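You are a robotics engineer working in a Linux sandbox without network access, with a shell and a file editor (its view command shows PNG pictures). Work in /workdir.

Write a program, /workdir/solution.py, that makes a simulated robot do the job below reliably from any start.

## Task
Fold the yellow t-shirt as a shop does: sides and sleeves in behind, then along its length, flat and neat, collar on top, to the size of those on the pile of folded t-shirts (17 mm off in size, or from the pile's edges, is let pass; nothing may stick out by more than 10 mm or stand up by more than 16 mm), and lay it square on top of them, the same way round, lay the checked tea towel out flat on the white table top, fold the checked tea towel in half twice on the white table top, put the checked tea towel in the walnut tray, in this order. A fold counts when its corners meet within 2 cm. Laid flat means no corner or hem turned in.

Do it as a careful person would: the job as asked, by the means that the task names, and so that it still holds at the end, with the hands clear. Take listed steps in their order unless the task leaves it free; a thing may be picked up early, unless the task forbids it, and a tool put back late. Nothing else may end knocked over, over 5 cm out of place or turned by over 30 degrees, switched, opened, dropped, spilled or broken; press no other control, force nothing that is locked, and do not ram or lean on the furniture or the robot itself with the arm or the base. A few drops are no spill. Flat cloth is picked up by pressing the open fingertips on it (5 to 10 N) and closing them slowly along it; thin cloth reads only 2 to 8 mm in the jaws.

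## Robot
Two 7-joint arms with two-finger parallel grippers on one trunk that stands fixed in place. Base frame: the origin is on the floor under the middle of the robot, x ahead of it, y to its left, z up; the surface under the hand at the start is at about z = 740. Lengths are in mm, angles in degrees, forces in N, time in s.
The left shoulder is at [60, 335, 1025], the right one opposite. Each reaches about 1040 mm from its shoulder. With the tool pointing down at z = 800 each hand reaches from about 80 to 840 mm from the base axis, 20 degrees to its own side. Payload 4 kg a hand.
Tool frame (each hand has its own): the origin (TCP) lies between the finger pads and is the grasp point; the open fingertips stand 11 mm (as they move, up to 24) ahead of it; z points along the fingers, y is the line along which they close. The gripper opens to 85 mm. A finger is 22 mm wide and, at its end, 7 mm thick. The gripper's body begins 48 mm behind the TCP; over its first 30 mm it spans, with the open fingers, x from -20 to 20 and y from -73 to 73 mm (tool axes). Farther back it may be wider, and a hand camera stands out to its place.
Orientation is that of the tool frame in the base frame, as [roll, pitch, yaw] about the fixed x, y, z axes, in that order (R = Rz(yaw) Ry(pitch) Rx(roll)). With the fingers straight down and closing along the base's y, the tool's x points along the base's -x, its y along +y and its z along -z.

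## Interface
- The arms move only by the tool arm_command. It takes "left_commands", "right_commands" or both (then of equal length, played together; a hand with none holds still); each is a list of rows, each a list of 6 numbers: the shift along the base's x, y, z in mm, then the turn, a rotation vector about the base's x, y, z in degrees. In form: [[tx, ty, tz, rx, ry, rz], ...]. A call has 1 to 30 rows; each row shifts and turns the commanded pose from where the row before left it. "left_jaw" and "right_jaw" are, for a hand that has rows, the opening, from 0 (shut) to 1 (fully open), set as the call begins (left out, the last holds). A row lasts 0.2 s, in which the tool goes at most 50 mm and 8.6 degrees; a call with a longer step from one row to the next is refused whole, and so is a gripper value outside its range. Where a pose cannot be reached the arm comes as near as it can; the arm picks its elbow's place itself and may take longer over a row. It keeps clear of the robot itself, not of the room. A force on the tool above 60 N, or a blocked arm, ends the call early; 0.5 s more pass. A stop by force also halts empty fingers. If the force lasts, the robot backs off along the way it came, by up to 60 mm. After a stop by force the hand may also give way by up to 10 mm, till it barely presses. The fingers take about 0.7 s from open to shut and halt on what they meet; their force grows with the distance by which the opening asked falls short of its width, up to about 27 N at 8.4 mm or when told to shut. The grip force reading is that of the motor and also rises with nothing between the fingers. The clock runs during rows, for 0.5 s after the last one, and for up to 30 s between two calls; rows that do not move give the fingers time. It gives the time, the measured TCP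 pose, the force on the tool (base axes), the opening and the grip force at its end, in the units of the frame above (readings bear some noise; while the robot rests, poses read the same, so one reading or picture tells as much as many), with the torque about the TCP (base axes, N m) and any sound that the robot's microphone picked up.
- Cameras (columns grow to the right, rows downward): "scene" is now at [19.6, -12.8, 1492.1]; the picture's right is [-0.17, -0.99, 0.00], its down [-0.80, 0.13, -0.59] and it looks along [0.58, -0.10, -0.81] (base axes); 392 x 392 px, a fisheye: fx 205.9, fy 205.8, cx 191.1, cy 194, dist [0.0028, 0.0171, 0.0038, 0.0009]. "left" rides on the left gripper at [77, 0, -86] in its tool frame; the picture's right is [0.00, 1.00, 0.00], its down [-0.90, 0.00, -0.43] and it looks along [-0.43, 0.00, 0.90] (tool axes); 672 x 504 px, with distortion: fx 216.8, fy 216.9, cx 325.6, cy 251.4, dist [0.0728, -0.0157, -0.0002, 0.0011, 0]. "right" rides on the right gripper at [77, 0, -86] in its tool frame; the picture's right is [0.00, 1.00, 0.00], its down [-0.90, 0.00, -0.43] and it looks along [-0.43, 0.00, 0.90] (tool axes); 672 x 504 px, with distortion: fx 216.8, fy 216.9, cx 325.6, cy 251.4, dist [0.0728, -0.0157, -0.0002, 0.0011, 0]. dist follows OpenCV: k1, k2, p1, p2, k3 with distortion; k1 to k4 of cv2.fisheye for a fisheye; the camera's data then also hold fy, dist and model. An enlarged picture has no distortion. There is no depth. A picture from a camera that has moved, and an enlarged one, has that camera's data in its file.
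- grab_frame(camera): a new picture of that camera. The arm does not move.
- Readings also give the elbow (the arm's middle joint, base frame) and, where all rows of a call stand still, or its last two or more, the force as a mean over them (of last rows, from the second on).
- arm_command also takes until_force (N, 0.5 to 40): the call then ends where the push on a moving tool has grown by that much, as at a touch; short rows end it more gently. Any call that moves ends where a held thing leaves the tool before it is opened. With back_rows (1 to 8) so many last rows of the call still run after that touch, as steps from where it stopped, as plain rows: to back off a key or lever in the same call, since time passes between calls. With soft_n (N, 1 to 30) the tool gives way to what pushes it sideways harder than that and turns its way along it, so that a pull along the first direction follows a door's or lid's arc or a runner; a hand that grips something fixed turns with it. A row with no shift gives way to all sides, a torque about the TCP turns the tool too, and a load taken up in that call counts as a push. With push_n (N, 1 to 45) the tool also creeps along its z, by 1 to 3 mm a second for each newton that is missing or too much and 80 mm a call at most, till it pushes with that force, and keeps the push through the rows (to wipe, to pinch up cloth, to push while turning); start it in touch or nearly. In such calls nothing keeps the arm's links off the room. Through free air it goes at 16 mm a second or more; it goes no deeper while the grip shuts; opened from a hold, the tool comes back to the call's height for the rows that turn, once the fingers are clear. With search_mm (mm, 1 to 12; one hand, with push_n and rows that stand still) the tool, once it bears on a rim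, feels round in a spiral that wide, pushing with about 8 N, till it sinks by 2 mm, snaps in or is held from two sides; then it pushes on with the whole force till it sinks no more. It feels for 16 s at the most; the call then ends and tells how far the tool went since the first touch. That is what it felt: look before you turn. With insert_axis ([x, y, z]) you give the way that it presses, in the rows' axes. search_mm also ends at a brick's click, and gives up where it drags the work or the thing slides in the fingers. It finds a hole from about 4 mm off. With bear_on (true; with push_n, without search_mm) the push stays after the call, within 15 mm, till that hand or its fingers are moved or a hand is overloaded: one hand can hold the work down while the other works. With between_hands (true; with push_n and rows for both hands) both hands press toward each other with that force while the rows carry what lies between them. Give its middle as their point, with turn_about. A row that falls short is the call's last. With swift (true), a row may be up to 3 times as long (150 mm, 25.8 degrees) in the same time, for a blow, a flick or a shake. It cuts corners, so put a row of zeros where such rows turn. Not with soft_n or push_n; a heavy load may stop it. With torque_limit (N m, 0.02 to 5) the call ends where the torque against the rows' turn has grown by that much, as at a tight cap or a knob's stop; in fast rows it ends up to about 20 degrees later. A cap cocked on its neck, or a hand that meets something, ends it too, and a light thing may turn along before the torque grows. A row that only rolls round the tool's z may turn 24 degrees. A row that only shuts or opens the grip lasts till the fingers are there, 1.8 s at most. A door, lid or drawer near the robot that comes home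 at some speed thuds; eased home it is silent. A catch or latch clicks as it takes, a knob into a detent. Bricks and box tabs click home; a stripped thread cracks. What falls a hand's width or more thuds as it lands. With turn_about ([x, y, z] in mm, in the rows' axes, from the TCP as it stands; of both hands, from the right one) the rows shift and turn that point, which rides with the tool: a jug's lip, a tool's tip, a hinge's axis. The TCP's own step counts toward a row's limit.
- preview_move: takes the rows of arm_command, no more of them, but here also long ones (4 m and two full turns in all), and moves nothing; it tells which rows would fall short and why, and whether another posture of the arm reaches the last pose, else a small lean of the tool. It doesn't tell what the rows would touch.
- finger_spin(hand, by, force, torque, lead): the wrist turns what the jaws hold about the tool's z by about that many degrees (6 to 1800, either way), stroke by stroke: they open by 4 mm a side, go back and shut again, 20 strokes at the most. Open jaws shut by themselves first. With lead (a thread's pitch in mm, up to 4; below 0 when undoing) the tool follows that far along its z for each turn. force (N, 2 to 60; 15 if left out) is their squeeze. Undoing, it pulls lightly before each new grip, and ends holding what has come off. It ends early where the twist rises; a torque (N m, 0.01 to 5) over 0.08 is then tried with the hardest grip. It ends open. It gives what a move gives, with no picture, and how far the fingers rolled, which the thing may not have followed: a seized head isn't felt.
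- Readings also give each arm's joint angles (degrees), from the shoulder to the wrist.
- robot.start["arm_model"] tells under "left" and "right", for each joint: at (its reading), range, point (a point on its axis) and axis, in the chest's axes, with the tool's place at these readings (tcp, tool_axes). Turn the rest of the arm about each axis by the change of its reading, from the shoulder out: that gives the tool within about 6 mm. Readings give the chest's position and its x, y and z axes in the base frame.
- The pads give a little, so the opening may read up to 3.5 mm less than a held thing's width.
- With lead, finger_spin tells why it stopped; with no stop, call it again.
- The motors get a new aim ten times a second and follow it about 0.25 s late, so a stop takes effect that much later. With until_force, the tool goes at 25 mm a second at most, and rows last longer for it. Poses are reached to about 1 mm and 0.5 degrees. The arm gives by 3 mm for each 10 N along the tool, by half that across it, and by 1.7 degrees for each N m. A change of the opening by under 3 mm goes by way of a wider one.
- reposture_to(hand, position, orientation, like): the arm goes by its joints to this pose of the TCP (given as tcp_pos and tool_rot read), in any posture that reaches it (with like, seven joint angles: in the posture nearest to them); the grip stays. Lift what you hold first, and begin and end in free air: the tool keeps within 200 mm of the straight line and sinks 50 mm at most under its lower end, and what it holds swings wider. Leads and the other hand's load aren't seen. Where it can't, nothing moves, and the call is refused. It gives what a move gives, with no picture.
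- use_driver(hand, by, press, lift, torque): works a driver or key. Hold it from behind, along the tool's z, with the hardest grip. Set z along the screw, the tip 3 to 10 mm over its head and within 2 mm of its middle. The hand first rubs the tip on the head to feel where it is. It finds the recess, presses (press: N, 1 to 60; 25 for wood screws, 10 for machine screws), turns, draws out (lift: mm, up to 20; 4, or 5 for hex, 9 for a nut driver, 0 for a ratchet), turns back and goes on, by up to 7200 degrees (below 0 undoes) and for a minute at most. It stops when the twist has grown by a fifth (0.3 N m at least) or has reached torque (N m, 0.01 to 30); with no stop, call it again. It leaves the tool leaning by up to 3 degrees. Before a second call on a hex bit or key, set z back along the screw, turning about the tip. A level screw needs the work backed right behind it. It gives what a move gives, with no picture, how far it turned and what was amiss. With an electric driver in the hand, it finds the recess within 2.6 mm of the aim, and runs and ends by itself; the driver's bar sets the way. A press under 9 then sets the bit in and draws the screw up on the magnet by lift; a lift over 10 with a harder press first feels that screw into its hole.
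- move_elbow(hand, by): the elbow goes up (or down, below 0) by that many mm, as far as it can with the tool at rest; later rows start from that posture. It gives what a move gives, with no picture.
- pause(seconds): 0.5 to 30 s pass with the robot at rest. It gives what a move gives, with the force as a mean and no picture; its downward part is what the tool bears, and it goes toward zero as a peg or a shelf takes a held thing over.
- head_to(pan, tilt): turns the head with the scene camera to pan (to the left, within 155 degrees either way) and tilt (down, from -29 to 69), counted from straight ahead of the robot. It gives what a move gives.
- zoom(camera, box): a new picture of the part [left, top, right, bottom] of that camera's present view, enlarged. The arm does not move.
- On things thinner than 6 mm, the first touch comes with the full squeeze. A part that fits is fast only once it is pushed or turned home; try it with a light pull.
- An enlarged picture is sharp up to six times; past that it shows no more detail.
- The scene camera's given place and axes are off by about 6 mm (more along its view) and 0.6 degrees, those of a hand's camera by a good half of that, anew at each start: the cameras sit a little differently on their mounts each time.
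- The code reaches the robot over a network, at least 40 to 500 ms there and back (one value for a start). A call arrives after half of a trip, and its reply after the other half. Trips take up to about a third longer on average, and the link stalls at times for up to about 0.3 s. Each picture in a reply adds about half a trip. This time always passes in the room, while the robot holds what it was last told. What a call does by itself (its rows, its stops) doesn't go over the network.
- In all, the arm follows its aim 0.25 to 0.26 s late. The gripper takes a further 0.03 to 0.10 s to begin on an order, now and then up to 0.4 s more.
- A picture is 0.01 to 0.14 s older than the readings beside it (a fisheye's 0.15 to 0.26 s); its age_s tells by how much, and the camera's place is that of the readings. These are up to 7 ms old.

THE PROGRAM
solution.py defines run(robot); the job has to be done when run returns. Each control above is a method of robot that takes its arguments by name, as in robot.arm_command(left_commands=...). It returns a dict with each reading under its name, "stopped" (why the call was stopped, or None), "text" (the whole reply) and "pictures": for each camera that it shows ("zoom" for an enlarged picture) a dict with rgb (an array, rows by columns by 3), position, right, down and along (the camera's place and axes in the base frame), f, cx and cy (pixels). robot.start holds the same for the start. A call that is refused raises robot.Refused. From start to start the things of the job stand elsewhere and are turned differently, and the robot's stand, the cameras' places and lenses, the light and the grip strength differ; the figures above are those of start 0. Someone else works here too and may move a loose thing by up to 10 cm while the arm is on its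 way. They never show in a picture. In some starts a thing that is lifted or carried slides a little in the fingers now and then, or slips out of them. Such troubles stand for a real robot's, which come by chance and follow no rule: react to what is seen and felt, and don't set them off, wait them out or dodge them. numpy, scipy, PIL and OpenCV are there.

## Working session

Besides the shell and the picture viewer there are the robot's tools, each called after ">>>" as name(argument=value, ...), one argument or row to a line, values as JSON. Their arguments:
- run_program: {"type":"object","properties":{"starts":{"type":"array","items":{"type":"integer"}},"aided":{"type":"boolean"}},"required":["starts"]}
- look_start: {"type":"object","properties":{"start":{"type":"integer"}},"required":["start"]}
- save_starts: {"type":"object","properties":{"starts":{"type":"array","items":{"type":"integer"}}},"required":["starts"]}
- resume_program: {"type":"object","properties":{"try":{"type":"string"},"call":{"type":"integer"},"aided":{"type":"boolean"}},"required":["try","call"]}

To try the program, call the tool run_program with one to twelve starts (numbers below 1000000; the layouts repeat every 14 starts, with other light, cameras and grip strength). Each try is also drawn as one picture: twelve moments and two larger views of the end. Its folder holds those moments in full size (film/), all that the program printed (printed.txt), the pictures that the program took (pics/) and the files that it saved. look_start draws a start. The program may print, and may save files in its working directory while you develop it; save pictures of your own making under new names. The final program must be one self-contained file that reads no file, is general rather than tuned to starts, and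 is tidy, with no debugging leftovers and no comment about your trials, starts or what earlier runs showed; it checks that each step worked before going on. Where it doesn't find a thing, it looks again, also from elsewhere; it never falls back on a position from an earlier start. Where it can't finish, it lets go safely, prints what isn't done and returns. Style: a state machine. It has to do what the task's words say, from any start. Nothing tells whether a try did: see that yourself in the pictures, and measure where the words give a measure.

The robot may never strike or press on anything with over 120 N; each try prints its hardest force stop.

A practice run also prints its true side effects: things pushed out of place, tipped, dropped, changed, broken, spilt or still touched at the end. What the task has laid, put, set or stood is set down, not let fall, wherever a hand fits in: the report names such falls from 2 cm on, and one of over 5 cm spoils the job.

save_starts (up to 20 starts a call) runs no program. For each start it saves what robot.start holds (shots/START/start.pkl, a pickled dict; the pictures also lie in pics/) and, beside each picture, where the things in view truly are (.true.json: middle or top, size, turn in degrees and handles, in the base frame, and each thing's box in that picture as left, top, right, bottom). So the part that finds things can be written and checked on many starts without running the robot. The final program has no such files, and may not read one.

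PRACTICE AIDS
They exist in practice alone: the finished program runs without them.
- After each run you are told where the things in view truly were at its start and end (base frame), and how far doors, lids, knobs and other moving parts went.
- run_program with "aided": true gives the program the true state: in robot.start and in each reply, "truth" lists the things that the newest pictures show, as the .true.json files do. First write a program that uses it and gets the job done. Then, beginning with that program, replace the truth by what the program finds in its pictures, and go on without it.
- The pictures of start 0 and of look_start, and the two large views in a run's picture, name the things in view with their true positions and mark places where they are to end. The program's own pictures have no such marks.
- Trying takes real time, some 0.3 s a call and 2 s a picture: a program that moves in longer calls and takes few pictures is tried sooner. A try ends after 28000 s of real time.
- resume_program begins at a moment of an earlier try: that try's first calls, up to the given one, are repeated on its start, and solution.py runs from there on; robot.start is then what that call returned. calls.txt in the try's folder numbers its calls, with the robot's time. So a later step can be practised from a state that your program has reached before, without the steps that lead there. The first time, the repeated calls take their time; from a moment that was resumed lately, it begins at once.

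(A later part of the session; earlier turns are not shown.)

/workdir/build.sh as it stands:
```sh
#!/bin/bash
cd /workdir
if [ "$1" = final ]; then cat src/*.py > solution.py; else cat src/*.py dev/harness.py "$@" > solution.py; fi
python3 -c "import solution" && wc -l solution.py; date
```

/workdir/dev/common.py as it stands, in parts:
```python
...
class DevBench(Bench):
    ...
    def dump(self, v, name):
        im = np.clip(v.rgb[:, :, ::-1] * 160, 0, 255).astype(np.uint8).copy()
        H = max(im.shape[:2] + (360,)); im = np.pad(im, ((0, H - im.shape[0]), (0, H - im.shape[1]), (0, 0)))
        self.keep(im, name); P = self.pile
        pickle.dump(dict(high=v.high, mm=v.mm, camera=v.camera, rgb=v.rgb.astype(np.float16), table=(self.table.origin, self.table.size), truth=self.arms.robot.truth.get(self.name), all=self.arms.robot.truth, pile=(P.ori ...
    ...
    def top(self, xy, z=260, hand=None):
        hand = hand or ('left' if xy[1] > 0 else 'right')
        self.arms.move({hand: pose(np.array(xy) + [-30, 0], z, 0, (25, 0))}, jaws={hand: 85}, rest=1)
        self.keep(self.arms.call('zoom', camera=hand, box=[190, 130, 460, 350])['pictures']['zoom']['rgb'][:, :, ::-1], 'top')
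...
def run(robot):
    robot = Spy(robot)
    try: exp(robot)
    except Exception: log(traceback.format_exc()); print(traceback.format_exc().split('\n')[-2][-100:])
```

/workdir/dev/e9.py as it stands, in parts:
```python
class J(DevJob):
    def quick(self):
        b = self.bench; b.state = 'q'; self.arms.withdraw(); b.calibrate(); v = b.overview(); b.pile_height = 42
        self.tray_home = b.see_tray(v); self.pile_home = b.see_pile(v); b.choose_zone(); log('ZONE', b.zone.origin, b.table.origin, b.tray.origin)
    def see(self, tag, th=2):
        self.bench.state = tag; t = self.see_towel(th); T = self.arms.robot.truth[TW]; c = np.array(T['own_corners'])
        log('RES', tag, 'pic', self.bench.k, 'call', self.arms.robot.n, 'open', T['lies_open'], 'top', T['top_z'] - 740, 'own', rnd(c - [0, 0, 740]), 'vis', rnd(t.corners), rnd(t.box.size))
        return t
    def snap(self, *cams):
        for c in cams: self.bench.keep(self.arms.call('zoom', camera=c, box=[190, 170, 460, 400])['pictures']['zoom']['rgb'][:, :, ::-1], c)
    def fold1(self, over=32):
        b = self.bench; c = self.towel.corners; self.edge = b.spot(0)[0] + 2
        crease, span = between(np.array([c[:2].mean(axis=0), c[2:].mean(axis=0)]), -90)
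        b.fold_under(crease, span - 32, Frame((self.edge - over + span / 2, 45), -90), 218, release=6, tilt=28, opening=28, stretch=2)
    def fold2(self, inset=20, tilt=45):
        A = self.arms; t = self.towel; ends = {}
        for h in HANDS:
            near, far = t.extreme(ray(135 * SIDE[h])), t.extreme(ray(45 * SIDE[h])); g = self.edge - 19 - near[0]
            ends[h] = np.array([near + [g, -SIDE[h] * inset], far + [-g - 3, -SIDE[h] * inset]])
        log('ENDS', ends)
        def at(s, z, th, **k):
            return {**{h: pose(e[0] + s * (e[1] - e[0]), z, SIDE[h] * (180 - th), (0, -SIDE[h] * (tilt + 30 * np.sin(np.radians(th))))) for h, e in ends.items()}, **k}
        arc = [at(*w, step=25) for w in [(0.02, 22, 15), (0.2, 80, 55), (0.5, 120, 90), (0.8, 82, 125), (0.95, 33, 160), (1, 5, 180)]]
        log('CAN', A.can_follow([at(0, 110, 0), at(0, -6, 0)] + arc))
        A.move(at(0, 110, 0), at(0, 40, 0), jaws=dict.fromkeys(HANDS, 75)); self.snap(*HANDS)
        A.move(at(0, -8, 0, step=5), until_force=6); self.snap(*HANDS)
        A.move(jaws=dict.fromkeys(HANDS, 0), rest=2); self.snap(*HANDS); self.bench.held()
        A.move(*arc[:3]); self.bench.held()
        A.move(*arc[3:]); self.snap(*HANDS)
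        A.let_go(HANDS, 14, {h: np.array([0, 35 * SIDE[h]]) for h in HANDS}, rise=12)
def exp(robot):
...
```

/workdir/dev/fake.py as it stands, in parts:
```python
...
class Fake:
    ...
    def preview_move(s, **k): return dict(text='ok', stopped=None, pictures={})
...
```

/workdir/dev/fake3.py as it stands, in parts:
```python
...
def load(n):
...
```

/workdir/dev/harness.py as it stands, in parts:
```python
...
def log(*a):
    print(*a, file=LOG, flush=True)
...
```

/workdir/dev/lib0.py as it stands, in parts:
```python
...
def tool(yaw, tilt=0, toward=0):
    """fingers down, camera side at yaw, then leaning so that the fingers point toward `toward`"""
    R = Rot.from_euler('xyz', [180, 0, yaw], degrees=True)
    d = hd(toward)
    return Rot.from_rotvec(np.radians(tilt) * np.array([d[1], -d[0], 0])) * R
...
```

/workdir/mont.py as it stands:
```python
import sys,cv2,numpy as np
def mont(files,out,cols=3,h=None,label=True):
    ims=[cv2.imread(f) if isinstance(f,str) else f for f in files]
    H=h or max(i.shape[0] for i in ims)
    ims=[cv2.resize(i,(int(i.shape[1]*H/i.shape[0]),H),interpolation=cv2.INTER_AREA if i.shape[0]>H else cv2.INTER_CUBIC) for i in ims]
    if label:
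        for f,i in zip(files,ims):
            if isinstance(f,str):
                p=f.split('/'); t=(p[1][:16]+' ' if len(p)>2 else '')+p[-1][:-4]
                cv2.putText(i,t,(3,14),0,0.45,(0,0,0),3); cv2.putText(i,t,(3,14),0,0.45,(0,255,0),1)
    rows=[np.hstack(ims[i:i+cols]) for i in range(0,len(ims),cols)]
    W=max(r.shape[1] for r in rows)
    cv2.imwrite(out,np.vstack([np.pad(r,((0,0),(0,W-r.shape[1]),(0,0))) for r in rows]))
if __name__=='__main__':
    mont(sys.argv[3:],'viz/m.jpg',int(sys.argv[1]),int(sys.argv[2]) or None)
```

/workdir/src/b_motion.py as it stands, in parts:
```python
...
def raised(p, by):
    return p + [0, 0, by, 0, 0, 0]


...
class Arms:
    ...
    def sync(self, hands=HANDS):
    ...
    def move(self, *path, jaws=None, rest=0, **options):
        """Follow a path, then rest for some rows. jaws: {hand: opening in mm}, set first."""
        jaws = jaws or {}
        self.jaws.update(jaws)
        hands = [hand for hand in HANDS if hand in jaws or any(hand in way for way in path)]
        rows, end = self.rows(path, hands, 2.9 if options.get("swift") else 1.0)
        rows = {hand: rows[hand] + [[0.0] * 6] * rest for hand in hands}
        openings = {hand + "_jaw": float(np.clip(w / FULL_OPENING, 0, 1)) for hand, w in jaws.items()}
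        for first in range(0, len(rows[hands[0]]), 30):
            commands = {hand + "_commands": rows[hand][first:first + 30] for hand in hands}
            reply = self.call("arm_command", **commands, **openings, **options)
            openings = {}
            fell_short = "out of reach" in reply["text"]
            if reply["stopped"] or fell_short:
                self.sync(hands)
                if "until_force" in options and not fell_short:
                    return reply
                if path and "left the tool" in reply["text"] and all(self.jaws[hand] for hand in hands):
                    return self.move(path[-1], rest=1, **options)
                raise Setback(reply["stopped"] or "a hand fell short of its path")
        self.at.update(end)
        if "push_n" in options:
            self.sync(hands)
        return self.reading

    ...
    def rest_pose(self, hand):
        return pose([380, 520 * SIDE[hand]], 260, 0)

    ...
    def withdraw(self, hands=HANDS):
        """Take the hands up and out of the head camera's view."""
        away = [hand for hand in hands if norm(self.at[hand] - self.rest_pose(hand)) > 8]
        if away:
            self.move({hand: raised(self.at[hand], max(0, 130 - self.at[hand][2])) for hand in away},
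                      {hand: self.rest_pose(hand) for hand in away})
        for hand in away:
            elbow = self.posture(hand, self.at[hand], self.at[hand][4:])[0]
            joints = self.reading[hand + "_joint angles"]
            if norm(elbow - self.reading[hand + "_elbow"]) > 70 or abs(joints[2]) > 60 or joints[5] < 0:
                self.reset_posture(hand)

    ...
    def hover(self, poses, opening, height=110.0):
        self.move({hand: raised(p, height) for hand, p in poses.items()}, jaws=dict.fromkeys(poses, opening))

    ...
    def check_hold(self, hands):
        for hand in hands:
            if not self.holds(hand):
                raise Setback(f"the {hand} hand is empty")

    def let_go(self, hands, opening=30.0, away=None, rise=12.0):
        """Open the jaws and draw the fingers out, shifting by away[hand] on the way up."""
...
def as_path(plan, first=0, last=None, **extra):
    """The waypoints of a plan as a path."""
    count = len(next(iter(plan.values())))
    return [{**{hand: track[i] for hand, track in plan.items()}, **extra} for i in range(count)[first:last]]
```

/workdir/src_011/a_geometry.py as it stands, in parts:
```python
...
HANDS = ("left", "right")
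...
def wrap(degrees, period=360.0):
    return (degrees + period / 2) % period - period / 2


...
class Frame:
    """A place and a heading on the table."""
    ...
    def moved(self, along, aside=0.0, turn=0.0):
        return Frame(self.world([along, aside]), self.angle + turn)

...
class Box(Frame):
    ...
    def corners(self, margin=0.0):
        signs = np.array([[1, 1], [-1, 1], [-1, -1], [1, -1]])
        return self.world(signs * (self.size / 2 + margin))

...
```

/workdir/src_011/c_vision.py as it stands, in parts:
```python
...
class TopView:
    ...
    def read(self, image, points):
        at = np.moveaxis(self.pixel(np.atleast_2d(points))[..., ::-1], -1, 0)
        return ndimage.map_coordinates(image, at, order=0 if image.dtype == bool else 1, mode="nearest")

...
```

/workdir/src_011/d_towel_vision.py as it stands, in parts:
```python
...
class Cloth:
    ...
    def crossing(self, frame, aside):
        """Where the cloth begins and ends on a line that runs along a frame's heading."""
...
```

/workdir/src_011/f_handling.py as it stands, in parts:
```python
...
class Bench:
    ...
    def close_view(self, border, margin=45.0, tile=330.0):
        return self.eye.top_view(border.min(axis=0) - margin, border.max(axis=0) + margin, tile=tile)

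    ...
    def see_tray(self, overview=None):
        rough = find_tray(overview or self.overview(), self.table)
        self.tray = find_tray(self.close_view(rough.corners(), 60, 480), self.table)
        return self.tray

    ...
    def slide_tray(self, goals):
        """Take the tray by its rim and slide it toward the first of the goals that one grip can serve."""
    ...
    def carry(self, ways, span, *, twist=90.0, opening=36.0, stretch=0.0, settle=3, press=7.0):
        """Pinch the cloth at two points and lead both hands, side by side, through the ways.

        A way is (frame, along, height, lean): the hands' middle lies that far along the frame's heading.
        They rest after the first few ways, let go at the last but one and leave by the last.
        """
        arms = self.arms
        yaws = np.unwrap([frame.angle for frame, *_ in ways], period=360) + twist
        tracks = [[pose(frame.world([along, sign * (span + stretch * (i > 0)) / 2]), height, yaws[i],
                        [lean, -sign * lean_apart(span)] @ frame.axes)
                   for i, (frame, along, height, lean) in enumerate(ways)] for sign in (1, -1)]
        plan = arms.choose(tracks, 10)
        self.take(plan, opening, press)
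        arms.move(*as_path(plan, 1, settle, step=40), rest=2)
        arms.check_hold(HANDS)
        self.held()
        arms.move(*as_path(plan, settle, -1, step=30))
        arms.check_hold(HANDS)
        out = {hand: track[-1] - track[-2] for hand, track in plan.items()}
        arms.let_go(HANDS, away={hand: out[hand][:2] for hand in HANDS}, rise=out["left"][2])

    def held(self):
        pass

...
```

```bash
cd /workdir; python3 - <<'E'
p='src/b_motion.py'; s=open(p).read()
s=s.replace('''                      {hand: self.rest_pose(hand) for hand in away})
''','''                      {hand: self.rest_pose(hand) for hand in away}, rest=1)
            self.sync(away)
''').replace("self.rest_pose(hand)) > 8]","self.rest_pose(hand)) > 25]")
open(p,'w').write(s)
p='src/f_handling.py'; s=open(p).read()
s=s.replace('''step=40), rest=2)
        arms.check_hold(HANDS)
''','''step=40), rest=2)
        arms.sync()
        arms.check_hold(HANDS)
''')
open(p,'w').write(s)
p='dev/e9.py'; s=open(p).read()
s=s.replace("over=32","over=17").replace("g = self.edge - 19 - near[0]","g = self.edge - 14 - near[0]").replace("(1, 5, 180)","(1, 9, 180)").replace("A.let_go(HANDS, 14,","A.let_go(HANDS, 18,")
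s=s.replace("jaws=dict.fromkeys(HANDS, 75)); self.snap(*HANDS)","jaws=dict.fromkeys(HANDS, 75))").replace("self.snap(*HANDS); self.bench.held()","self.snap(*HANDS)").replace("A.move(*arc[:3]); self.bench.held()\n        A.move(*arc[3:])","A.move(*arc)")
s=s[:s.index('def exp')]+'''    def load(self, how):
        b = self.bench; A = self.arms; t = self.towel
        b.slide_tray([np.array([t.border[:, 0].max() + 22 + 100, t.centre[1], 90])]); tray = b.see_tray()
        start = Frame(t.box.origin, 180 + wrap(t.box.angle + 90, 180)); reach = np.mean([t.crossing(start, a)[1] for a in (-75, 75)]) - 9
        goal = Frame(tray.origin, 180 + wrap(tray.angle + 90, 180)).moved(reach); start = start.moved(reach)
        def grab(plan, opening, press):
            p = as_path(plan)[0]; A.hover(p, opening, 60); A.move({h: raised(q, 3) for h, q in p.items()}, rest=1); self.snap(*HANDS); A.move(jaws=dict.fromkeys(HANDS, 0), rest=2); self.snap(*HANDS)
        if how == 1: b.take = grab
        b.carry([(start, 0, 2, 0), (start, -35, 75, 0), (start, -105, 185, 0), (goal, -165, 185, 0), (goal, -125, 135, 0), (goal, -55, 65, 0), (goal, 0, 20, -15), (goal, 4, 45, -15)], t.box.size[0] - 44, opening=36 if how == 1 else 28, settle=4)
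        A.withdraw(); b.dump(b.close_view(b.tray.corners(), 40), 'towel'); b.top(b.tray.origin, 170)
def exp(robot):
    j = J(robot); j.quick(); j.see('flat'); j.fold1(); j.see('f1', 4); j.fold2(); j.see('f2', 8); j.bench.top(j.towel.centre, 170); j.load(1)
'''
s=s.replace("opening=28, stretch=2","opening=32, stretch=2")
open(p,'w').write(s)
E
./build.sh dev/common.py dev/e9.py
```

```text
1908 solution.py
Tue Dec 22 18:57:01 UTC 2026
```

>>> resume_program(
  try="011_start67",
  call=111,
  aided=true,
)

```text
start 67: the program ran to its end; ended at 285 s after 71 calls; force stops 0; side effects: checked towel is still touched; picture: runs/013_start67/film.png
truly, at the start (base frame, mm): yellow t-shirt middle [773.0, 509.0, 773.0], its own corners (two of the hem, then the upper outer ends) [[725.0, 428.0, 742.0], [695.0, 602.0, 745.0], [765.0, 577.0, 741.0], [777.0, 488.0, 741.0]], the middle of its top edge [787.0, 575.0, 742.0], 18% lying open; checked tea towel middle [486.0, 433.0, 760.0], its own corners [[441.0, 463.0, 741.0], [382.0, 403.0, 765.0], [561.0, 391.0, 741.0], [590.0, 528.0, 741.0]], 23% lying open; white table top top [699.0, 110.0, 740.0], turned 90.0 degrees; linen tray top [739.0, -219.0, 746.0], turned 90.0 degrees; folded blue t-shirt middle [475.0, -215.0, 771.0], turned 2.0 degrees; folded green t-shirt middle [481.0, -204.0, 750.0], turned 0.0 degrees
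truly, at the end (base frame, mm): yellow t-shirt middle [773.0, 509.0, 773.0], its own corners (two of the hem, then the upper outer ends) [[725.0, 428.0, 742.0], [695.0, 602.0, 745.0], [765.0, 577.0, 741.0], [777.0, 488.0, 741.0]], the middle of its top edge [787.0, 575.0, 742.0], 18% lying open; checked tea towel middle [664.0, 259.0, 792.0], its own corners [[649.0, 254.0, 745.0], [435.0, 324.0, 741.0], [683.0, 319.0, 762.0], [808.0, 278.0, 914.0]], 36% lying open; white table top top [699.0, 110.0, 740.0], turned 90.0 degrees; linen tray top [750.0, 141.0, 746.0], turned 90.0 degrees; walnut tray middle [750.0, 141.0, 755.0], turned 90.0 degrees; folded blue t-shirt middle [475.0, -215.0, 771.0], turned 2.0 degrees; folded green t-shirt middle [481.0, -204.0, 750.0], turned 0.0 degrees
<run_path>.Setback: the right hand is empty
```

```bash
cd /workdir; d=runs/013_start67; grep -vE "zoom real|^PIC|   T " $d/log.txt | sed -n '/RES f1/,$p' | sed 's/real [0-9.]* ([0-9]*)//; s/arm_command//; s/ q\[.*//' | cut -c1-200 | head -90; grep "   T " $d/log.txt | tail -1 | cut -c1-200; python3 mont.py 5 330 $d/v*.jpg
```

```text
RES f1 pic 3 call 32 open 0.51 top 13.0 own [[628, 247, 1], [331, 247, -6], [331, 250, 4], [626, 250, 7]] vis [[625, 247], [335, 243], [335, 34], [627, 38]] [287, 216]
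ENDS {'left': array([[340.        , 223.33998279],
       [616.66817155, 227.4009096 ]]), 'right': array([[340.        ,  54.3998108 ],
       [618.41073565,  58.27988509]])}
33 preview_move  every row is in reach
CAN True
34   sim 228.2 rows 25 {'left_jaw': 0.88, 'right_jaw': 0.88} 
      l [339.1, 238.3, 804.2] F[-0.4, -0.3, -0.8] w75.0 g0
      r [339.7, 39.1, 803.1] F[-0.3, -0.8, 0.1] w75.3 g0
35   sim 230.4 rows 10 {'until_force': 6} stopped in row 8 (left hand): the force on the tool changed by as much as was asked; the commanded pose now lies on the row's line, as far along as the tool g
      l [340.2, 240.9, 777.6] F[-0.1, 2.0, 2.8] w76.1 g1
      r [339.2, 38.0, 779.6] F[-0.5, 0.0, 1.1] w75.3 g0
38   sim 232.4 rows 2 {'left_jaw': 0.0, 'right_jaw': 0.0} 
      l [340.5, 239.8, 777.3] F[-0.0, 0.2, 0.4] w0.0 g24
      r [339.1, 38.5, 779.0] F[-0.0, -0.0, 0.4] w0.0 g23
41   sim 239.0 rows 27  
      l [617.6, 242.8, 770.7] F[1.0, -0.4, 0.4] w0.0 g23
      r [620.3, 41.5, 770.4] F[0.6, 0.4, 0.4] w0.0 g22
44   sim 240.3 rows 2 {'left_jaw': 0.21, 'right_jaw': 0.21} 
      l [617.7, 243.2, 777.2] F[-0.6, -0.2, -0.1] w17.9 g0
      r [620.3, 41.7, 776.8] F[-0.6, 0.3, 0.0] w17.8 g0
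45   sim 241.7 rows 4  
      l [617.3, 278.6, 869.7] F[0.0, 0.1, -0.2] w17.9 g0
      r [621.1, 6.1, 868.8] F[-1.1, -0.1, -0.5] w17.8 g0
46   sim 245.4 rows 15  
      l [378.5, 518.5, 1023.1] F[0.8, -0.8, 0.1] w17.9 g0
      r [382.3, -519.6, 1024.0] F[0.6, 0.4, -0.2] w17.8 g0
47 reposture_to  sim 248.9 rows 0 {'hand': 'right'} 
      r [380.1, -519.9, 1024.2] F[-0.1, 0.8, -0.5] w17.8 g0
RES f2 pic 10 call 49 open 0.5 top 12.0 own [[626, 248, 1], [331, 245, -4], [331, 244, 6], [625, 251, 7]] vis [[622, 247], [335, 238], [334, 35], [625, 38]] [284, 214]
50   sim 252.9 rows 10 {'left_jaw': 1.0} 
      l [444.2, 139.7, 937.0] F[0.7, 0.0, 0.1] w84.7 g0
52 preview_move  every row is in reach
53   sim 256.9 rows 14 {'right_jaw': 0.31} 
      r [640.9, -224.5, 806.8] F[0.2, -0.1, -0.1] w26.0 g0
54   sim 258.7 rows 6 {'until_force': 5} 
      r [640.8, -224.0, 781.0] F[0.2, 0.0, -0.1] w26.0 g0
55   sim 259.7 rows 1 {'right_jaw': 0.0} 
      r [640.9, -224.0, 781.1] F[0.3, -0.1, 0.3] w6.2 g29
56   sim 263.7 rows 17  
      r [653.1, 136.1, 781.3] F[-0.1, 0.0, 0.3] w6.2 g30
57   sim 264.7 rows 1 {'right_jaw': 0.24} 
      r [653.2, 136.1, 781.5] F[-0.4, 0.4, -0.2] w20.0 g0
58   sim 265.9 rows 2  
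      r [651.7, 137.5, 871.0] F[1.1, 0.7, 0.0] w20.0 g0
59   sim 270.7 rows 17  
      l [383.0, 520.4, 1025.3] F[0.5, -0.2, -0.1] w84.7 g0
      r [378.3, -517.5, 1023.9] F[-0.1, 0.4, 0.4] w20.0 g0
63 preview_move  every row is in reach
64   sim 276.5 rows 16 {'right_jaw': 0.42, 'left_jaw': 0.42} 
      l [597.2, 238.3, 825.6] F[0.5, 0.2, -0.4] w36.3 g0
      r [350.7, 236.0, 827.0] F[-0.2, 0.6, 0.2] w35.8 g0
65   sim 277.7 rows 3  
      l [596.9, 237.8, 768.0] F[0.3, 0.2, 0.0] w36.3 g0
      r [351.6, 235.5, 772.2] F[-0.4, -0.3, -0.4] w35.8 g0
68   sim 279.5 rows 2 {'left_jaw': 0.0, 'right_jaw': 0.0} 
      l [597.9, 238.3, 771.1] F[-0.3, 0.2, 3.2] w2.2 g30
      r [351.4, 235.5, 772.4] F[-0.1, -0.1, 0.1] w0.1 g24
71   sim 285.4 rows 23  
      l [809.1, 260.4, 950.2] F[0.2, 0.1, -0.3] w2.2 g30
      r [809.4, 7.1, 951.9] F[0.3, 0.2, -0.2] w0.1 g24
Traceback (most recent call last):
  File "solution.py", line 1866, in run
    try: exp(robot)
         ~~~^^^^^^^
  File "solution.py", line 1908, in exp
    j = J(robot); j.quick(); j.see('flat'); j.fold1(); j.see('f1', 4); j.fold2(); j.see('f2', 8); j.bench.top(j.towel.centre, 170); j.load(1)
                                                                                                                                    ~~~~~~^^^
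  File "solution.py", line 1905, in load
    b.carry([(start, 0, 2, 0), (start, -35, 75, 0), (start, -105, 185, 0), (goal, -165, 185, 0), (goal, -125, 135, 0), (goal, -55, 65, 0), (goal, 0, 20, -15), (goal, 4, 45, -15)], t.box.size[0] - 44, 
    ~~~~~~~^^^^^^^^^^^^^^^^^^^^^^^^^^^^^^^^^^^^^^^^^^^^^^^^^^^^^^^^^^^^^^^^^^^^^^^^^^^^^^^^^^^^^^^^^^^^^^^^^^^^^^^^^^^^^^^^^^^^^^^^^^^^^^^^^^^^^^^^^^^^^^^^^^^^^^^^^^^^^^^^^^^^^^^^^^^^^^^^^^^^^^^^^^^^^
  File "solution.py", line 1264, in carry
    arms.check_hold(HANDS)
    ~~~~~~~~~~~~~~~^^^^^^^
  File "solution.py", line 434, in check_hold
    raise Setback(f"the {hand} hand is empty")
<run_path>.Setback: the right hand is empty

   T checke {'own_corners': [[623, 247, 741], [339, 253, 742], [345, 257, 746], [613, 253, 741]], 'lies_open': 0.48, 'top_z': 756, 'corners': [[339, 253, 742], [342, 44, 755], [639, 54, 756], [623, 24
```

View /workdir/viz/m.jpg

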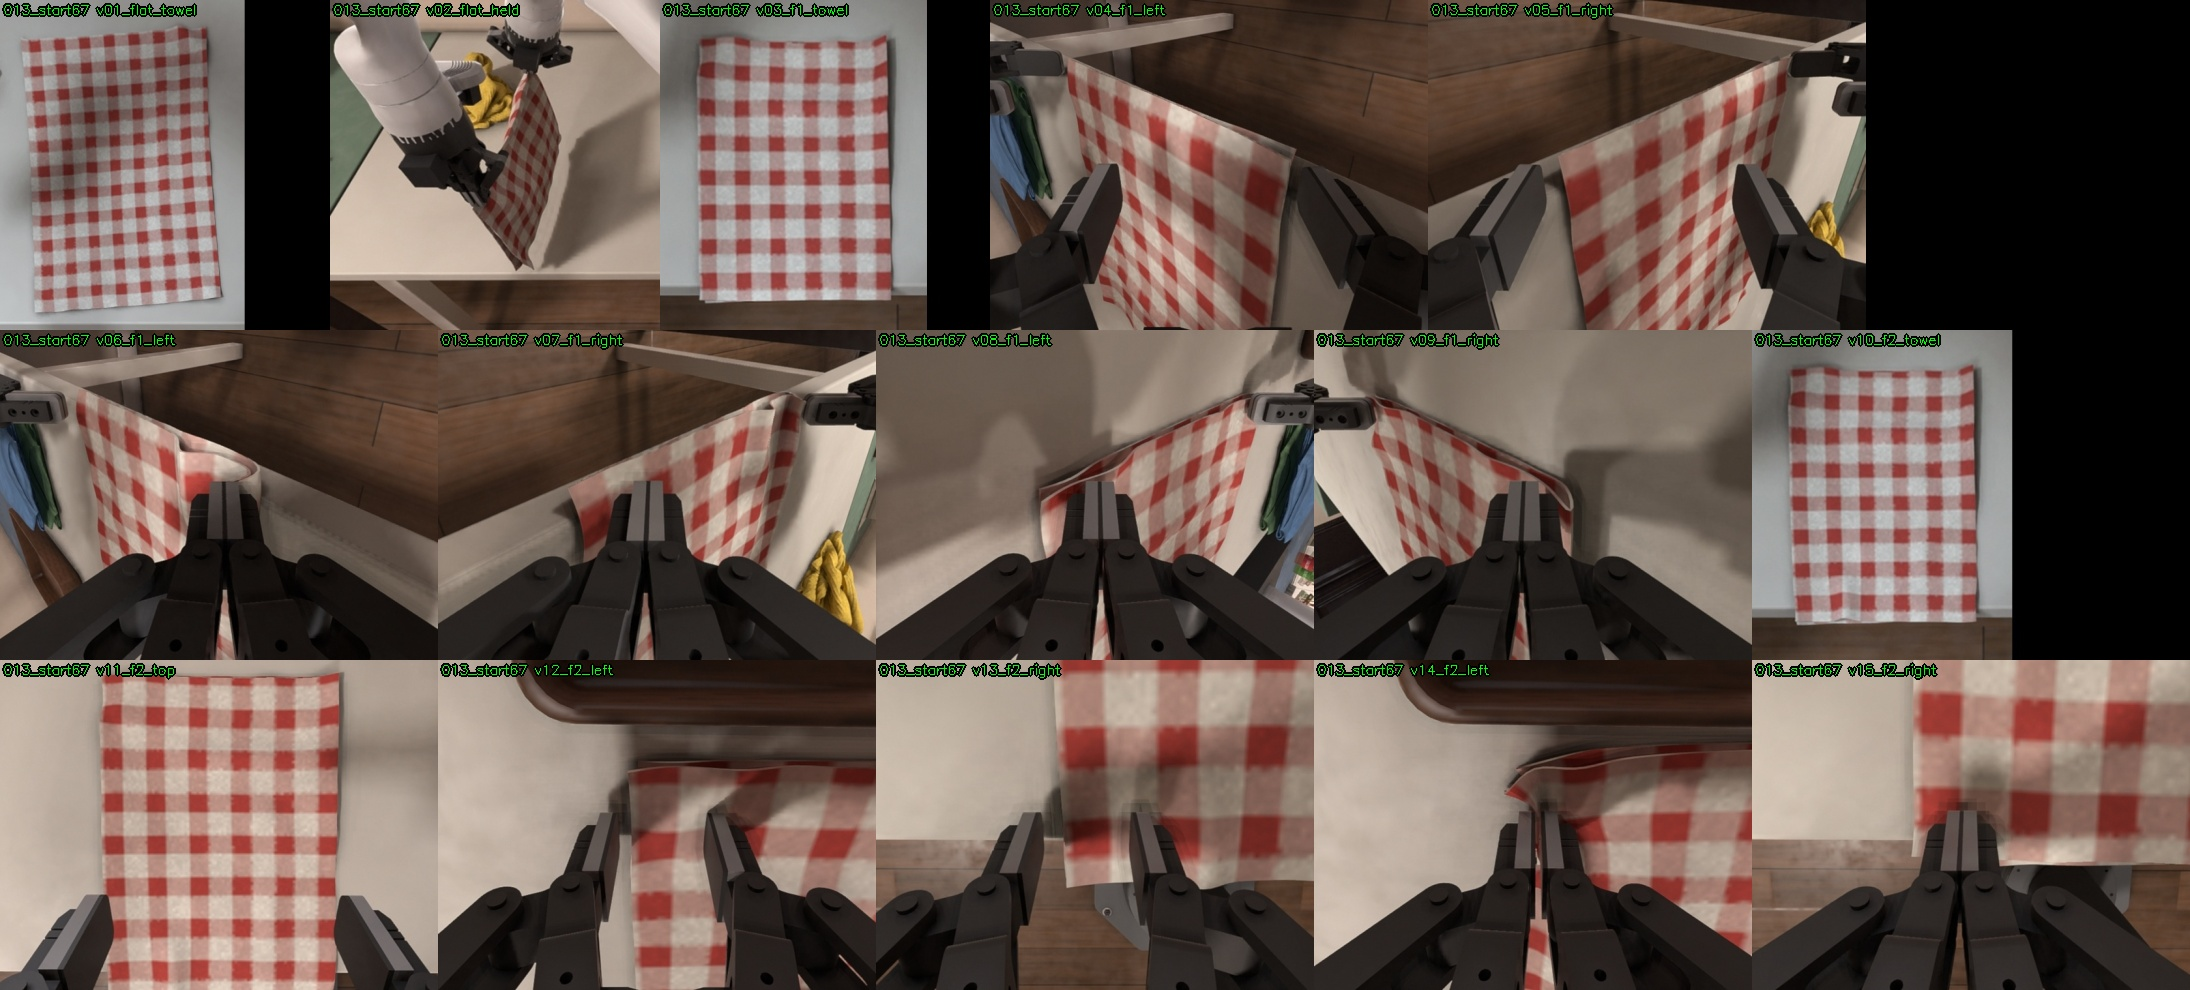

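```bash
cd /workdir; python3 - <<'E'
import glob,pickle
print([round(pickle.load(open(sorted(glob.glob(d+'/v*.pkl'))[0],'rb'))['table'][0][0]-345) for d in sorted(glob.glob('runs/01[0-3]*'))])
p='dev/e9.py'; s=open(p).read()
s=s.replace("over=17","over=20").replace("g = self.edge - 14 - near[0]","g = self.edge - 19 - near[0]")
s=s.replace("j.fold2(); j.see('f2', 8);","j.fold2(); j.see('f2', 8); assert j.towel.area < 45e3;")
open(p,'w').write(s)
p='dev/harness.py'; s=open(p).read()
s=s.replace("log(traceback.format_exc());","log('\\n'.join(l[:160] for l in traceback.format_exc().split('\\n') if '^^' not in l));")
open(p,'w').write(s)
E
./build.sh dev/common.py dev/e9.py; cat > dev/s.sh <<'E'
d=runs/$1; grep -vE "zoom real|^PIC|   T |preview_move.*every row" $d/log.txt | sed -n "/$2/,\$p" | sed 's/real [0-9.]* ([0-9]*)//; s/arm_command//; s/ q\[.*//; s/: the force on the tool.*//' | tr '\n' '~' | sed 's/~      / /g' | tr '~' '\n' | sed "s/, /,/g; s/'//g; s/  */ /g" | cut -c1-220 | head -${3:-60}
E
chmod +x dev/s.sh
```

```text
[352, 352, 352, 352, 352, 352, 352, 352, 352, 350, 352, 352, 350, 352, 352, 352, 352, 350, 350, 352, 350, 350, 352, 352, 350, 352]
1908 solution.py
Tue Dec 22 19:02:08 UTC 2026
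```

>>> resume_program(
  try="011_start67",
  call=111,
  aided=true,
)

```text
start 67: the program ran to its end; ended at 298 s after 80 calls; force stops 0; side effects: none; picture: runs/014_start67/film.png
truly, at the start (base frame, mm): yellow t-shirt middle [773.0, 509.0, 773.0], its own corners (two of the hem, then the upper outer ends) [[725.0, 428.0, 742.0], [695.0, 602.0, 745.0], [765.0, 577.0, 741.0], [777.0, 488.0, 741.0]], the middle of its top edge [787.0, 575.0, 742.0], 18% lying open; checked tea towel middle [486.0, 433.0, 760.0], its own corners [[441.0, 463.0, 741.0], [382.0, 403.0, 765.0], [561.0, 391.0, 741.0], [590.0, 528.0, 741.0]], 23% lying open; white table top top [699.0, 110.0, 740.0], turned 90.0 degrees; linen tray top [739.0, -219.0, 746.0], turned 90.0 degrees; folded blue t-shirt middle [475.0, -215.0, 771.0], turned 2.0 degrees; folded green t-shirt middle [481.0, -204.0, 750.0], turned 0.0 degrees
truly, at the end (base frame, mm): yellow t-shirt middle [773.0, 509.0, 773.0], its own corners (two of the hem, then the upper outer ends) [[725.0, 428.0, 742.0], [695.0, 602.0, 745.0], [765.0, 577.0, 741.0], [777.0, 488.0, 741.0]], the middle of its top edge [787.0, 575.0, 742.0], 18% lying open; checked tea towel middle [805.0, 113.0, 754.0], its own corners [[803.0, 224.0, 747.0], [909.0, 217.0, 762.0], [825.0, 201.0, 748.0], [811.0, 219.0, 750.0]], 32% lying open; white table top top [699.0, 110.0, 740.0], turned 90.0 degrees; linen tray top [790.0, 114.0, 746.0], turned 90.0 degrees; walnut tray middle [790.0, 114.0, 755.0], turned 90.0 degrees; folded blue t-shirt middle [475.0, -215.0, 771.0], turned 2.0 degrees; folded green t-shirt middle [481.0, -204.0, 750.0], turned 0.0 degrees
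```

```bash
cd /workdir; d=runs/014_start67; dev/s.sh 014_start67 "RES f1"; python3 mont.py 5 300 $(ls $d/v*.jpg | tail -n +3)
```

```text
RES f1 pic 3 call 32 open 0.5 top 11.0 own [[627,247,1],[331,247,-6],[330,250,4],[626,250,7]] vis [[334,35],[624,35],[627,248],[333,244]] [289,216]
ENDS {left: array([[335. ,223.70476152], [622.22121338,227.80075939]]),right: array([[335. , 54.99899948], [619.73876479, 55.31618472]])}
CAN True
34 sim 228.5 rows 25 {left_jaw: 0.88,right_jaw: 0.88} l [333.5,239.2,804.0] F[-0.6,-0.2,0.9] w75.7 g0 r [333.4,40.0,803.3] F[-0.6,0.3,-1.0] w75.4 g0
35 sim 231.1 rows 10 {until_force: 6} l [335.4,239.2,755.2] F[-0.9,-0.4,-0.5] w75.2 g0 r [333.3,39.0,756.8] F[0.0,0.7,-0.4] w75.3 g0
38 sim 233.1 rows 2 {left_jaw: 0.0,right_jaw: 0.0} l [334.8,238.3,755.9] F[-0.6,-1.1,0.6] w2.5 g30 r [333.0,39.5,756.4] F[-0.1,1.1,-0.0] w2.4 g30
41 sim 239.6 rows 27 l [622.7,239.2,772.9] F[0.0,-5.4,0.5] w2.5 g30 r [617.9,43.3,774.7] F[0.7,5.2,0.3] w2.4 g30
44 sim 241.0 rows 2 {left_jaw: 0.21,right_jaw: 0.21} l [622.5,243.6,780.1] F[0.2,0.6,0.4] w17.7 g0 r [618.8,39.0,780.0] F[0.1,-0.1,0.4] w18.5 g0
45 sim 243.1 rows 4 l [621.8,279.3,871.7] F[-0.1,-0.6,-0.7] w17.7 g0 r [620.0,3.7,870.7] F[0.2,-0.1,0.9] w18.5 g0
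46 sim 246.9 rows 15 l [378.9,518.7,1025.2] F[-0.1,0.1,-0.1] w17.7 g0 r [379.6,-519.0,1025.6] F[-0.9,-0.3,-0.5] w18.5 g0
47 reposture_to sim 250.6 rows 0 {hand: right} r [380.1,-520.2,1023.2] F[0.4,-0.1,0.3] w18.5 g0
RES f2 pic 10 call 49 open 0.2 top 31.0 own [[622,218,1],[636,213,9],[631,219,8],[624,221,3]] vis [[549,217],[547,6],[649,4],[663,216]] [216,111]
50 sim 254.0 rows 11 {left_jaw: 1.0} l [566.2,110.8,936.1] F[-0.5,-0.1,-0.5] w85.2 g0
53 sim 257.9 rows 14 {left_jaw: 0.31} l [641.7,-207.9,806.1] F[0.6,0.8,-0.4] w26.1 g0
54 sim 259.7 rows 6 {until_force: 5} l [642.0,-206.9,780.1] F[-1.0,-0.6,0.0] w26.1 g0
55 sim 260.9 rows 1 {left_jaw: 0.0} l [641.5,-206.8,780.2] F[-0.2,-0.1,0.0] w6.2 g29
56 sim 264.9 rows 17 l [692.9,125.2,780.4] F[0.1,0.2,0.0] w6.2 g29
57 sim 265.9 rows 1 {left_jaw: 0.24} l [693.0,125.2,780.5] F[-0.1,-0.1,-0.1] w20.1 g0
58 sim 266.9 rows 2 l [692.5,127.2,870.3] F[0.5,1.3,0.2] w20.1 g0
59 sim 270.5 rows 14 l [381.4,519.6,1025.5] F[0.0,1.0,0.7] w20.1 g0
64 sim 275.7 rows 13 {right_jaw: 0.42,left_jaw: 0.42} l [556.6,204.2,825.8] F[-1.2,0.3,-0.3] w36.0 g0 r [551.0,20.3,826.8] F[0.5,-0.2,-0.6] w36.3 g0
65 sim 277.7 rows 3 l [556.3,201.8,769.2] F[0.4,-0.4,2.1] w36.0 g0 r [551.4,20.8,769.6] F[0.5,0.3,0.2] w36.3 g0
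68 sim 279.4 rows 2 {left_jaw: 0.0,right_jaw: 0.0} l [555.9,201.3,770.5] F[-0.8,-0.5,4.1] w5.9 g30 r [551.6,21.0,770.8] F[0.0,0.7,1.5] w3.2 g30
71 sim 283.5 rows 15 l [893.4,201.5,951.9] F[0.7,-3.0,-0.0] w3.7 g30 r [892.3,17.8,953.6] F[1.0,2.9,-0.4] w2.9 g30
73 sim 286.6 rows 10 l [737.3,203.3,786.4] F[-0.3,-3.8,0.1] w3.7 g30 r [735.7,21.9,784.9] F[-0.9,4.0,0.5] w2.9 g30
74 sim 287.6 rows 2 {left_jaw: 0.35,right_jaw: 0.35} l [737.2,207.2,789.3] F[0.9,0.3,0.5] w29.5 g0 r [736.3,20.5,788.5] F[0.2,-0.5,-0.3] w30.0 g0
75 sim 289.2 rows 4 l [734.1,204.5,894.8] F[-0.4,-0.3,0.2] w29.5 g0 r [733.1,19.9,893.8] F[-0.1,-0.6,0.2] w30.0 g0
76 sim 293.0 rows 16 l [381.4,521.8,1024.1] F[-0.2,0.3,0.1] w29.5 g0 r [382.4,-519.7,1024.1] F[0.6,0.3,-0.8] w30.0 g0
79 sim 297.4 rows 13 {left_jaw: 1.0} l [746.8,114.8,934.6] F[-0.1,0.2,-0.1] w85.2 g0
```

View /workdir/viz/m.jpg

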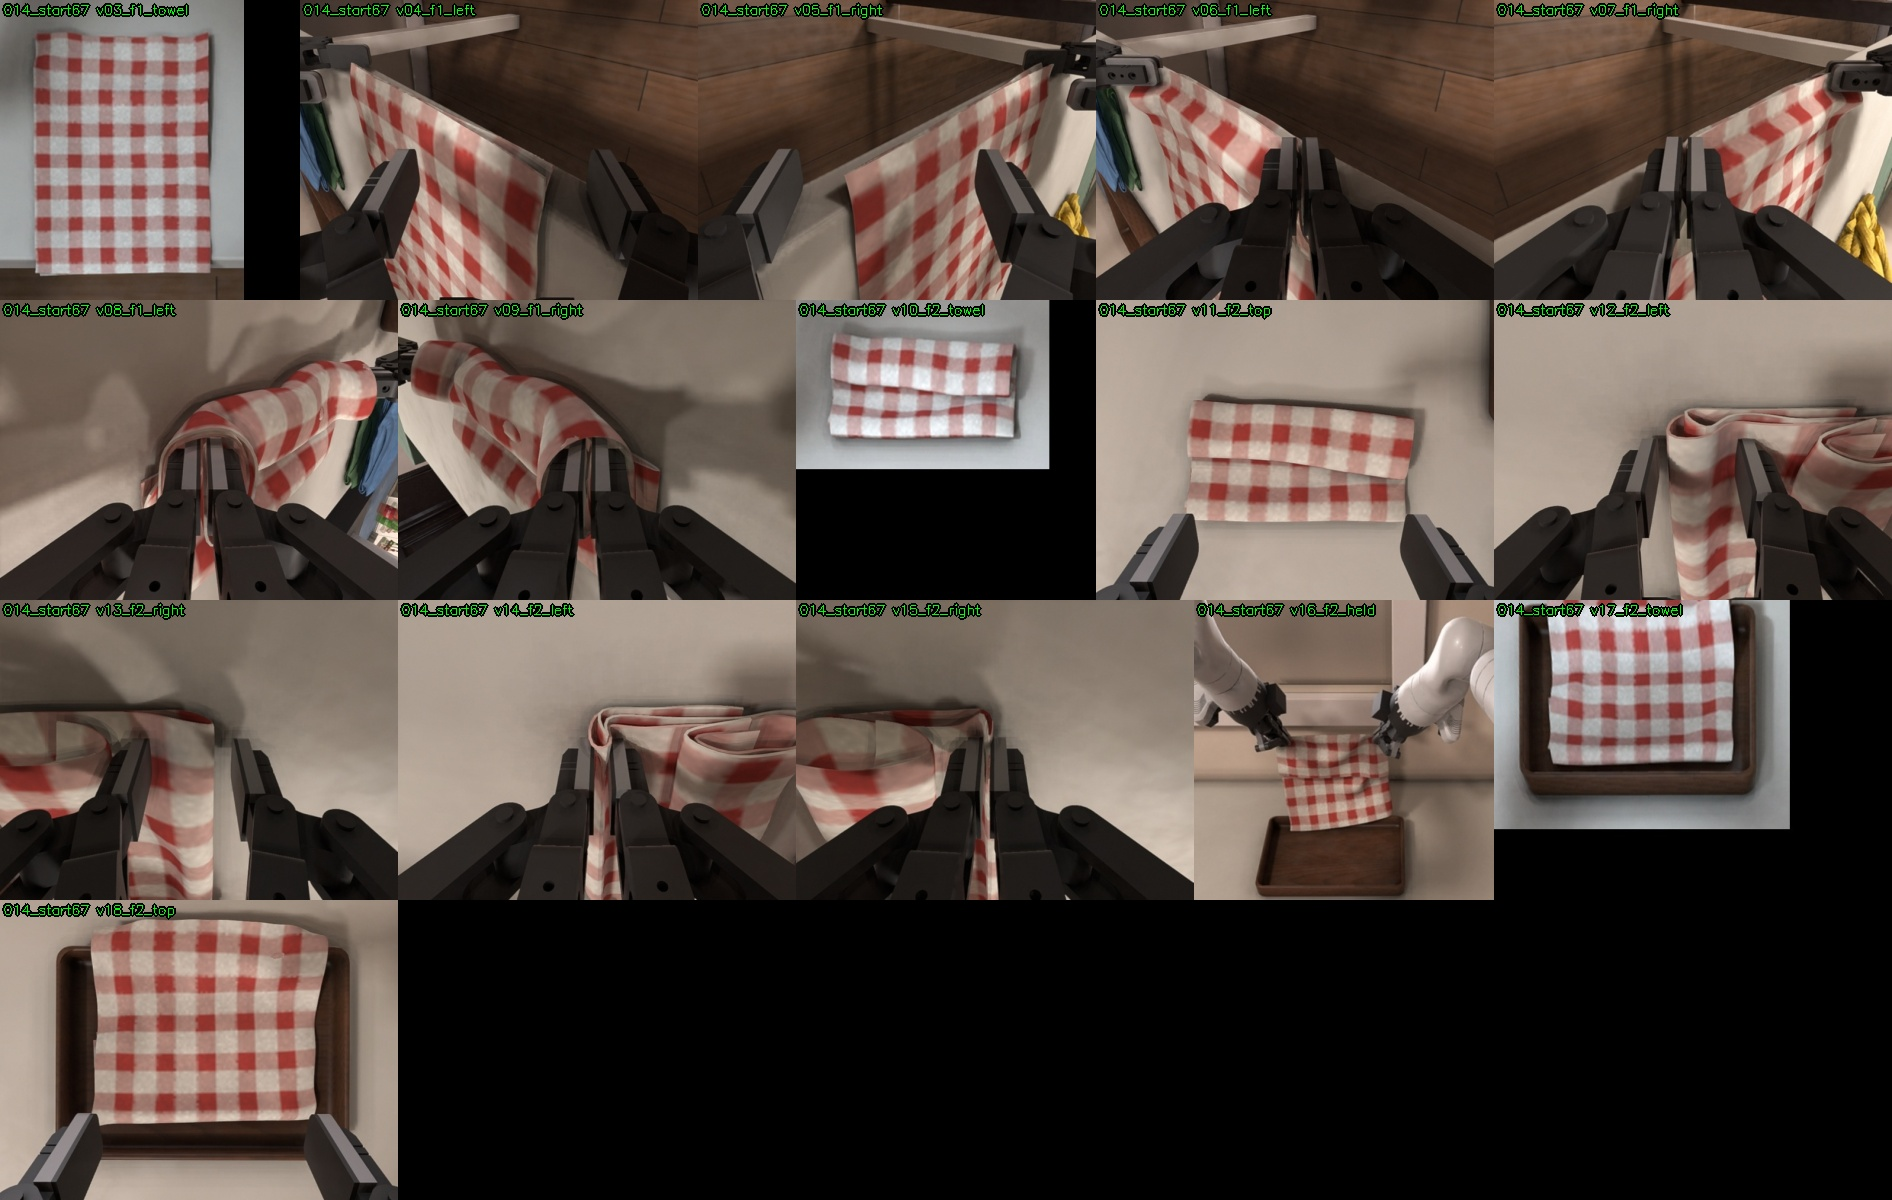

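```bash
cd /workdir; sed -i 's/SIDE\[h\] \* (180 - th)/SIDE[h] * th/' dev/e9.py; ./build.sh dev/common.py dev/e9.py
```

```text
1908 solution.py
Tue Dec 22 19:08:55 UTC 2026
```

>>> resume_program(
  try="011_start67",
  call=111,
  aided=true,
)

```text
start 67: the program ran to its end; ended at 303 s after 82 calls; force stops 0; side effects: none; picture: runs/015_start67/film.png
truly, at the start (base frame, mm): yellow t-shirt middle [773.0, 509.0, 773.0], its own corners (two of the hem, then the upper outer ends) [[725.0, 428.0, 742.0], [695.0, 602.0, 745.0], [765.0, 577.0, 741.0], [777.0, 488.0, 741.0]], the middle of its top edge [787.0, 575.0, 742.0], 18% lying open; checked tea towel middle [486.0, 433.0, 760.0], its own corners [[441.0, 463.0, 741.0], [382.0, 403.0, 765.0], [561.0, 391.0, 741.0], [590.0, 528.0, 741.0]], 23% lying open; white table top top [699.0, 110.0, 740.0], turned 90.0 degrees; linen tray top [739.0, -219.0, 746.0], turned 90.0 degrees; folded blue t-shirt middle [475.0, -215.0, 771.0], turned 2.0 degrees; folded green t-shirt middle [481.0, -204.0, 750.0], turned 0.0 degrees
truly, at the end (base frame, mm): yellow t-shirt middle [773.0, 509.0, 773.0], its own corners (two of the hem, then the upper outer ends) [[725.0, 428.0, 742.0], [695.0, 602.0, 745.0], [765.0, 577.0, 741.0], [777.0, 488.0, 741.0]], the middle of its top edge [787.0, 575.0, 742.0], 18% lying open; checked tea towel middle [740.0, 146.0, 750.0], its own corners [[800.0, 257.0, 747.0], [803.0, 246.0, 757.0], [815.0, 243.0, 748.0], [811.0, 254.0, 755.0]], 27% lying open; white table top top [699.0, 110.0, 740.0], turned 90.0 degrees; linen tray top [748.0, 141.0, 746.0], turned 90.0 degrees; walnut tray middle [748.0, 141.0, 755.0], turned 90.0 degrees;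 folded blue t-shirt middle [475.0, -215.0, 771.0], turned 2.0 degrees; folded green t-shirt middle [481.0, -204.0, 750.0], turned 0.0 degrees
```

```bash
cd /workdir; d=runs/015_start67; dev/s.sh 015_start67 "RES f1" | grep -vE "^5[0-9] "; python3 mont.py 4 300 $(ls $d/v*.jpg | tail -n +8)
```

```text
RES f1 pic 3 call 35 open 0.51 top 11.0 own [[625,245,1],[329,247,-8],[329,249,2],[624,247,7]] vis [[330,32],[622,32],[624,246],[332,242]] [290,216]
ENDS {left: array([[335. ,222.20290905], [617.73696809,225.58879172]]),right: array([[335. , 52.12491571], [614.61309517, 52.40373439]])}
CAN True
37 sim 237.1 rows 15 {left_jaw: 0.88,right_jaw: 0.88} l [332.9,240.9,802.0] F[0.1,0.3,-0.5] w75.2 g0 r [335.7,33.5,801.9] F[0.2,-0.2,-0.2] w74.9 g0
38 sim 239.8 rows 10 {until_force: 6} l [333.6,241.9,753.0] F[0.2,0.0,0.2] w75.2 g0 r [335.9,31.6,755.0] F[-2.4,-0.3,2.2] w74.9 g0
41 sim 241.9 rows 2 {left_jaw: 0.0,right_jaw: 0.0} l [332.7,240.4,754.2] F[-0.6,-1.6,0.3] w2.1 g30 r [336.5,35.7,758.9] F[-1.0,2.2,3.7] w3.2 g30
44 sim 248.3 rows 27 l [616.3,240.8,771.8] F[-0.8,-4.8,0.3] w2.8 g30 r [616.5,36.8,773.5] F[0.2,5.3,-0.1] w2.7 g30
47 sim 249.7 rows 2 {left_jaw: 0.21,right_jaw: 0.21} l [616.0,245.1,777.7] F[-0.8,0.0,-1.0] w17.6 g0 r [616.7,33.4,778.6] F[-0.1,0.2,-0.2] w17.4 g0
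48 sim 251.2 rows 4 l [616.5,280.9,868.0] F[0.4,-0.4,-0.7] w17.6 g0 r [615.7,-3.8,867.4] F[-1.3,-0.7,-0.8] w17.4 g0
49 sim 256.8 rows 25 l [380.0,523.1,1024.4] F[0.2,-0.7,0.1] w17.6 g0 r [382.2,-523.4,1024.8] F[0.0,0.9,0.3] w17.4 g0
RES f2 pic 10 call 51 open 0.26 top 19.0 own [[614,250,1],[624,244,7],[621,253,4],[614,253,6]] vis [[484,250],[488,31],[621,39],[613,249]] [215,140]
60 sim 273.7 rows 2 r [650.7,135.7,871.2] F[0.1,-0.2,-0.3] w20.0 g0
61 sim 278.5 rows 17 l [380.2,520.6,1023.0] F[-0.2,0.5,0.3] w85.1 g0 r [381.4,-518.4,1023.2] F[0.0,-0.2,-0.3] w20.0 g0
66 sim 283.1 rows 13 {right_jaw: 0.42,left_jaw: 0.42} l [489.0,226.2,826.0] F[-0.3,-0.3,-0.8] w35.9 g0 r [493.0,50.3,827.1] F[-0.6,0.8,0.0] w35.8 g0
67 sim 284.3 rows 3 l [488.5,227.6,769.8] F[-0.2,1.5,0.2] w35.9 g0 r [493.2,48.8,769.5] F[-0.8,0.4,0.3] w35.8 g0
70 sim 286.1 rows 2 {left_jaw: 0.0,right_jaw: 0.0} l [488.7,226.4,771.7] F[-0.1,-0.7,2.4] w4.4 g30 r [493.1,49.2,770.5] F[0.1,0.4,1.2] w8.7 g30
73 sim 290.1 rows 15 l [842.0,225.7,951.6] F[0.9,-2.4,-0.1] w3.9 g30 r [840.5,43.4,953.7] F[1.0,2.4,-0.5] w3.3 g30
75 sim 293.2 rows 10 l [678.7,231.0,788.0] F[0.2,-2.8,0.5] w3.9 g30 r [680.7,51.6,786.5] F[0.2,4.4,1.4] w3.6 g30
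76 sim 294.2 rows 2 {left_jaw: 0.35,right_jaw: 0.35} l [679.8,232.8,790.3] F[-0.1,-0.1,0.3] w30.2 g0 r [678.7,49.1,787.7] F[-0.3,-0.7,-0.1] w30.5 g0
77 sim 295.7 rows 4 l [673.8,230.8,895.6] F[0.4,0.0,-0.6] w30.2 g0 r [674.0,50.3,894.6] F[0.0,-0.8,-0.2] w30.5 g0
78 sim 299.6 rows 16 l [380.8,521.7,1025.7] F[-0.4,-0.7,-0.2] w30.2 g0 r [379.2,-518.5,1022.9] F[0.1,-0.3,-0.9] w30.5 g0
81 sim 303.2 rows 12 {left_jaw: 1.0} l [708.0,140.6,934.3] F[-0.2,-0.9,-0.8] w85.1 g0
```

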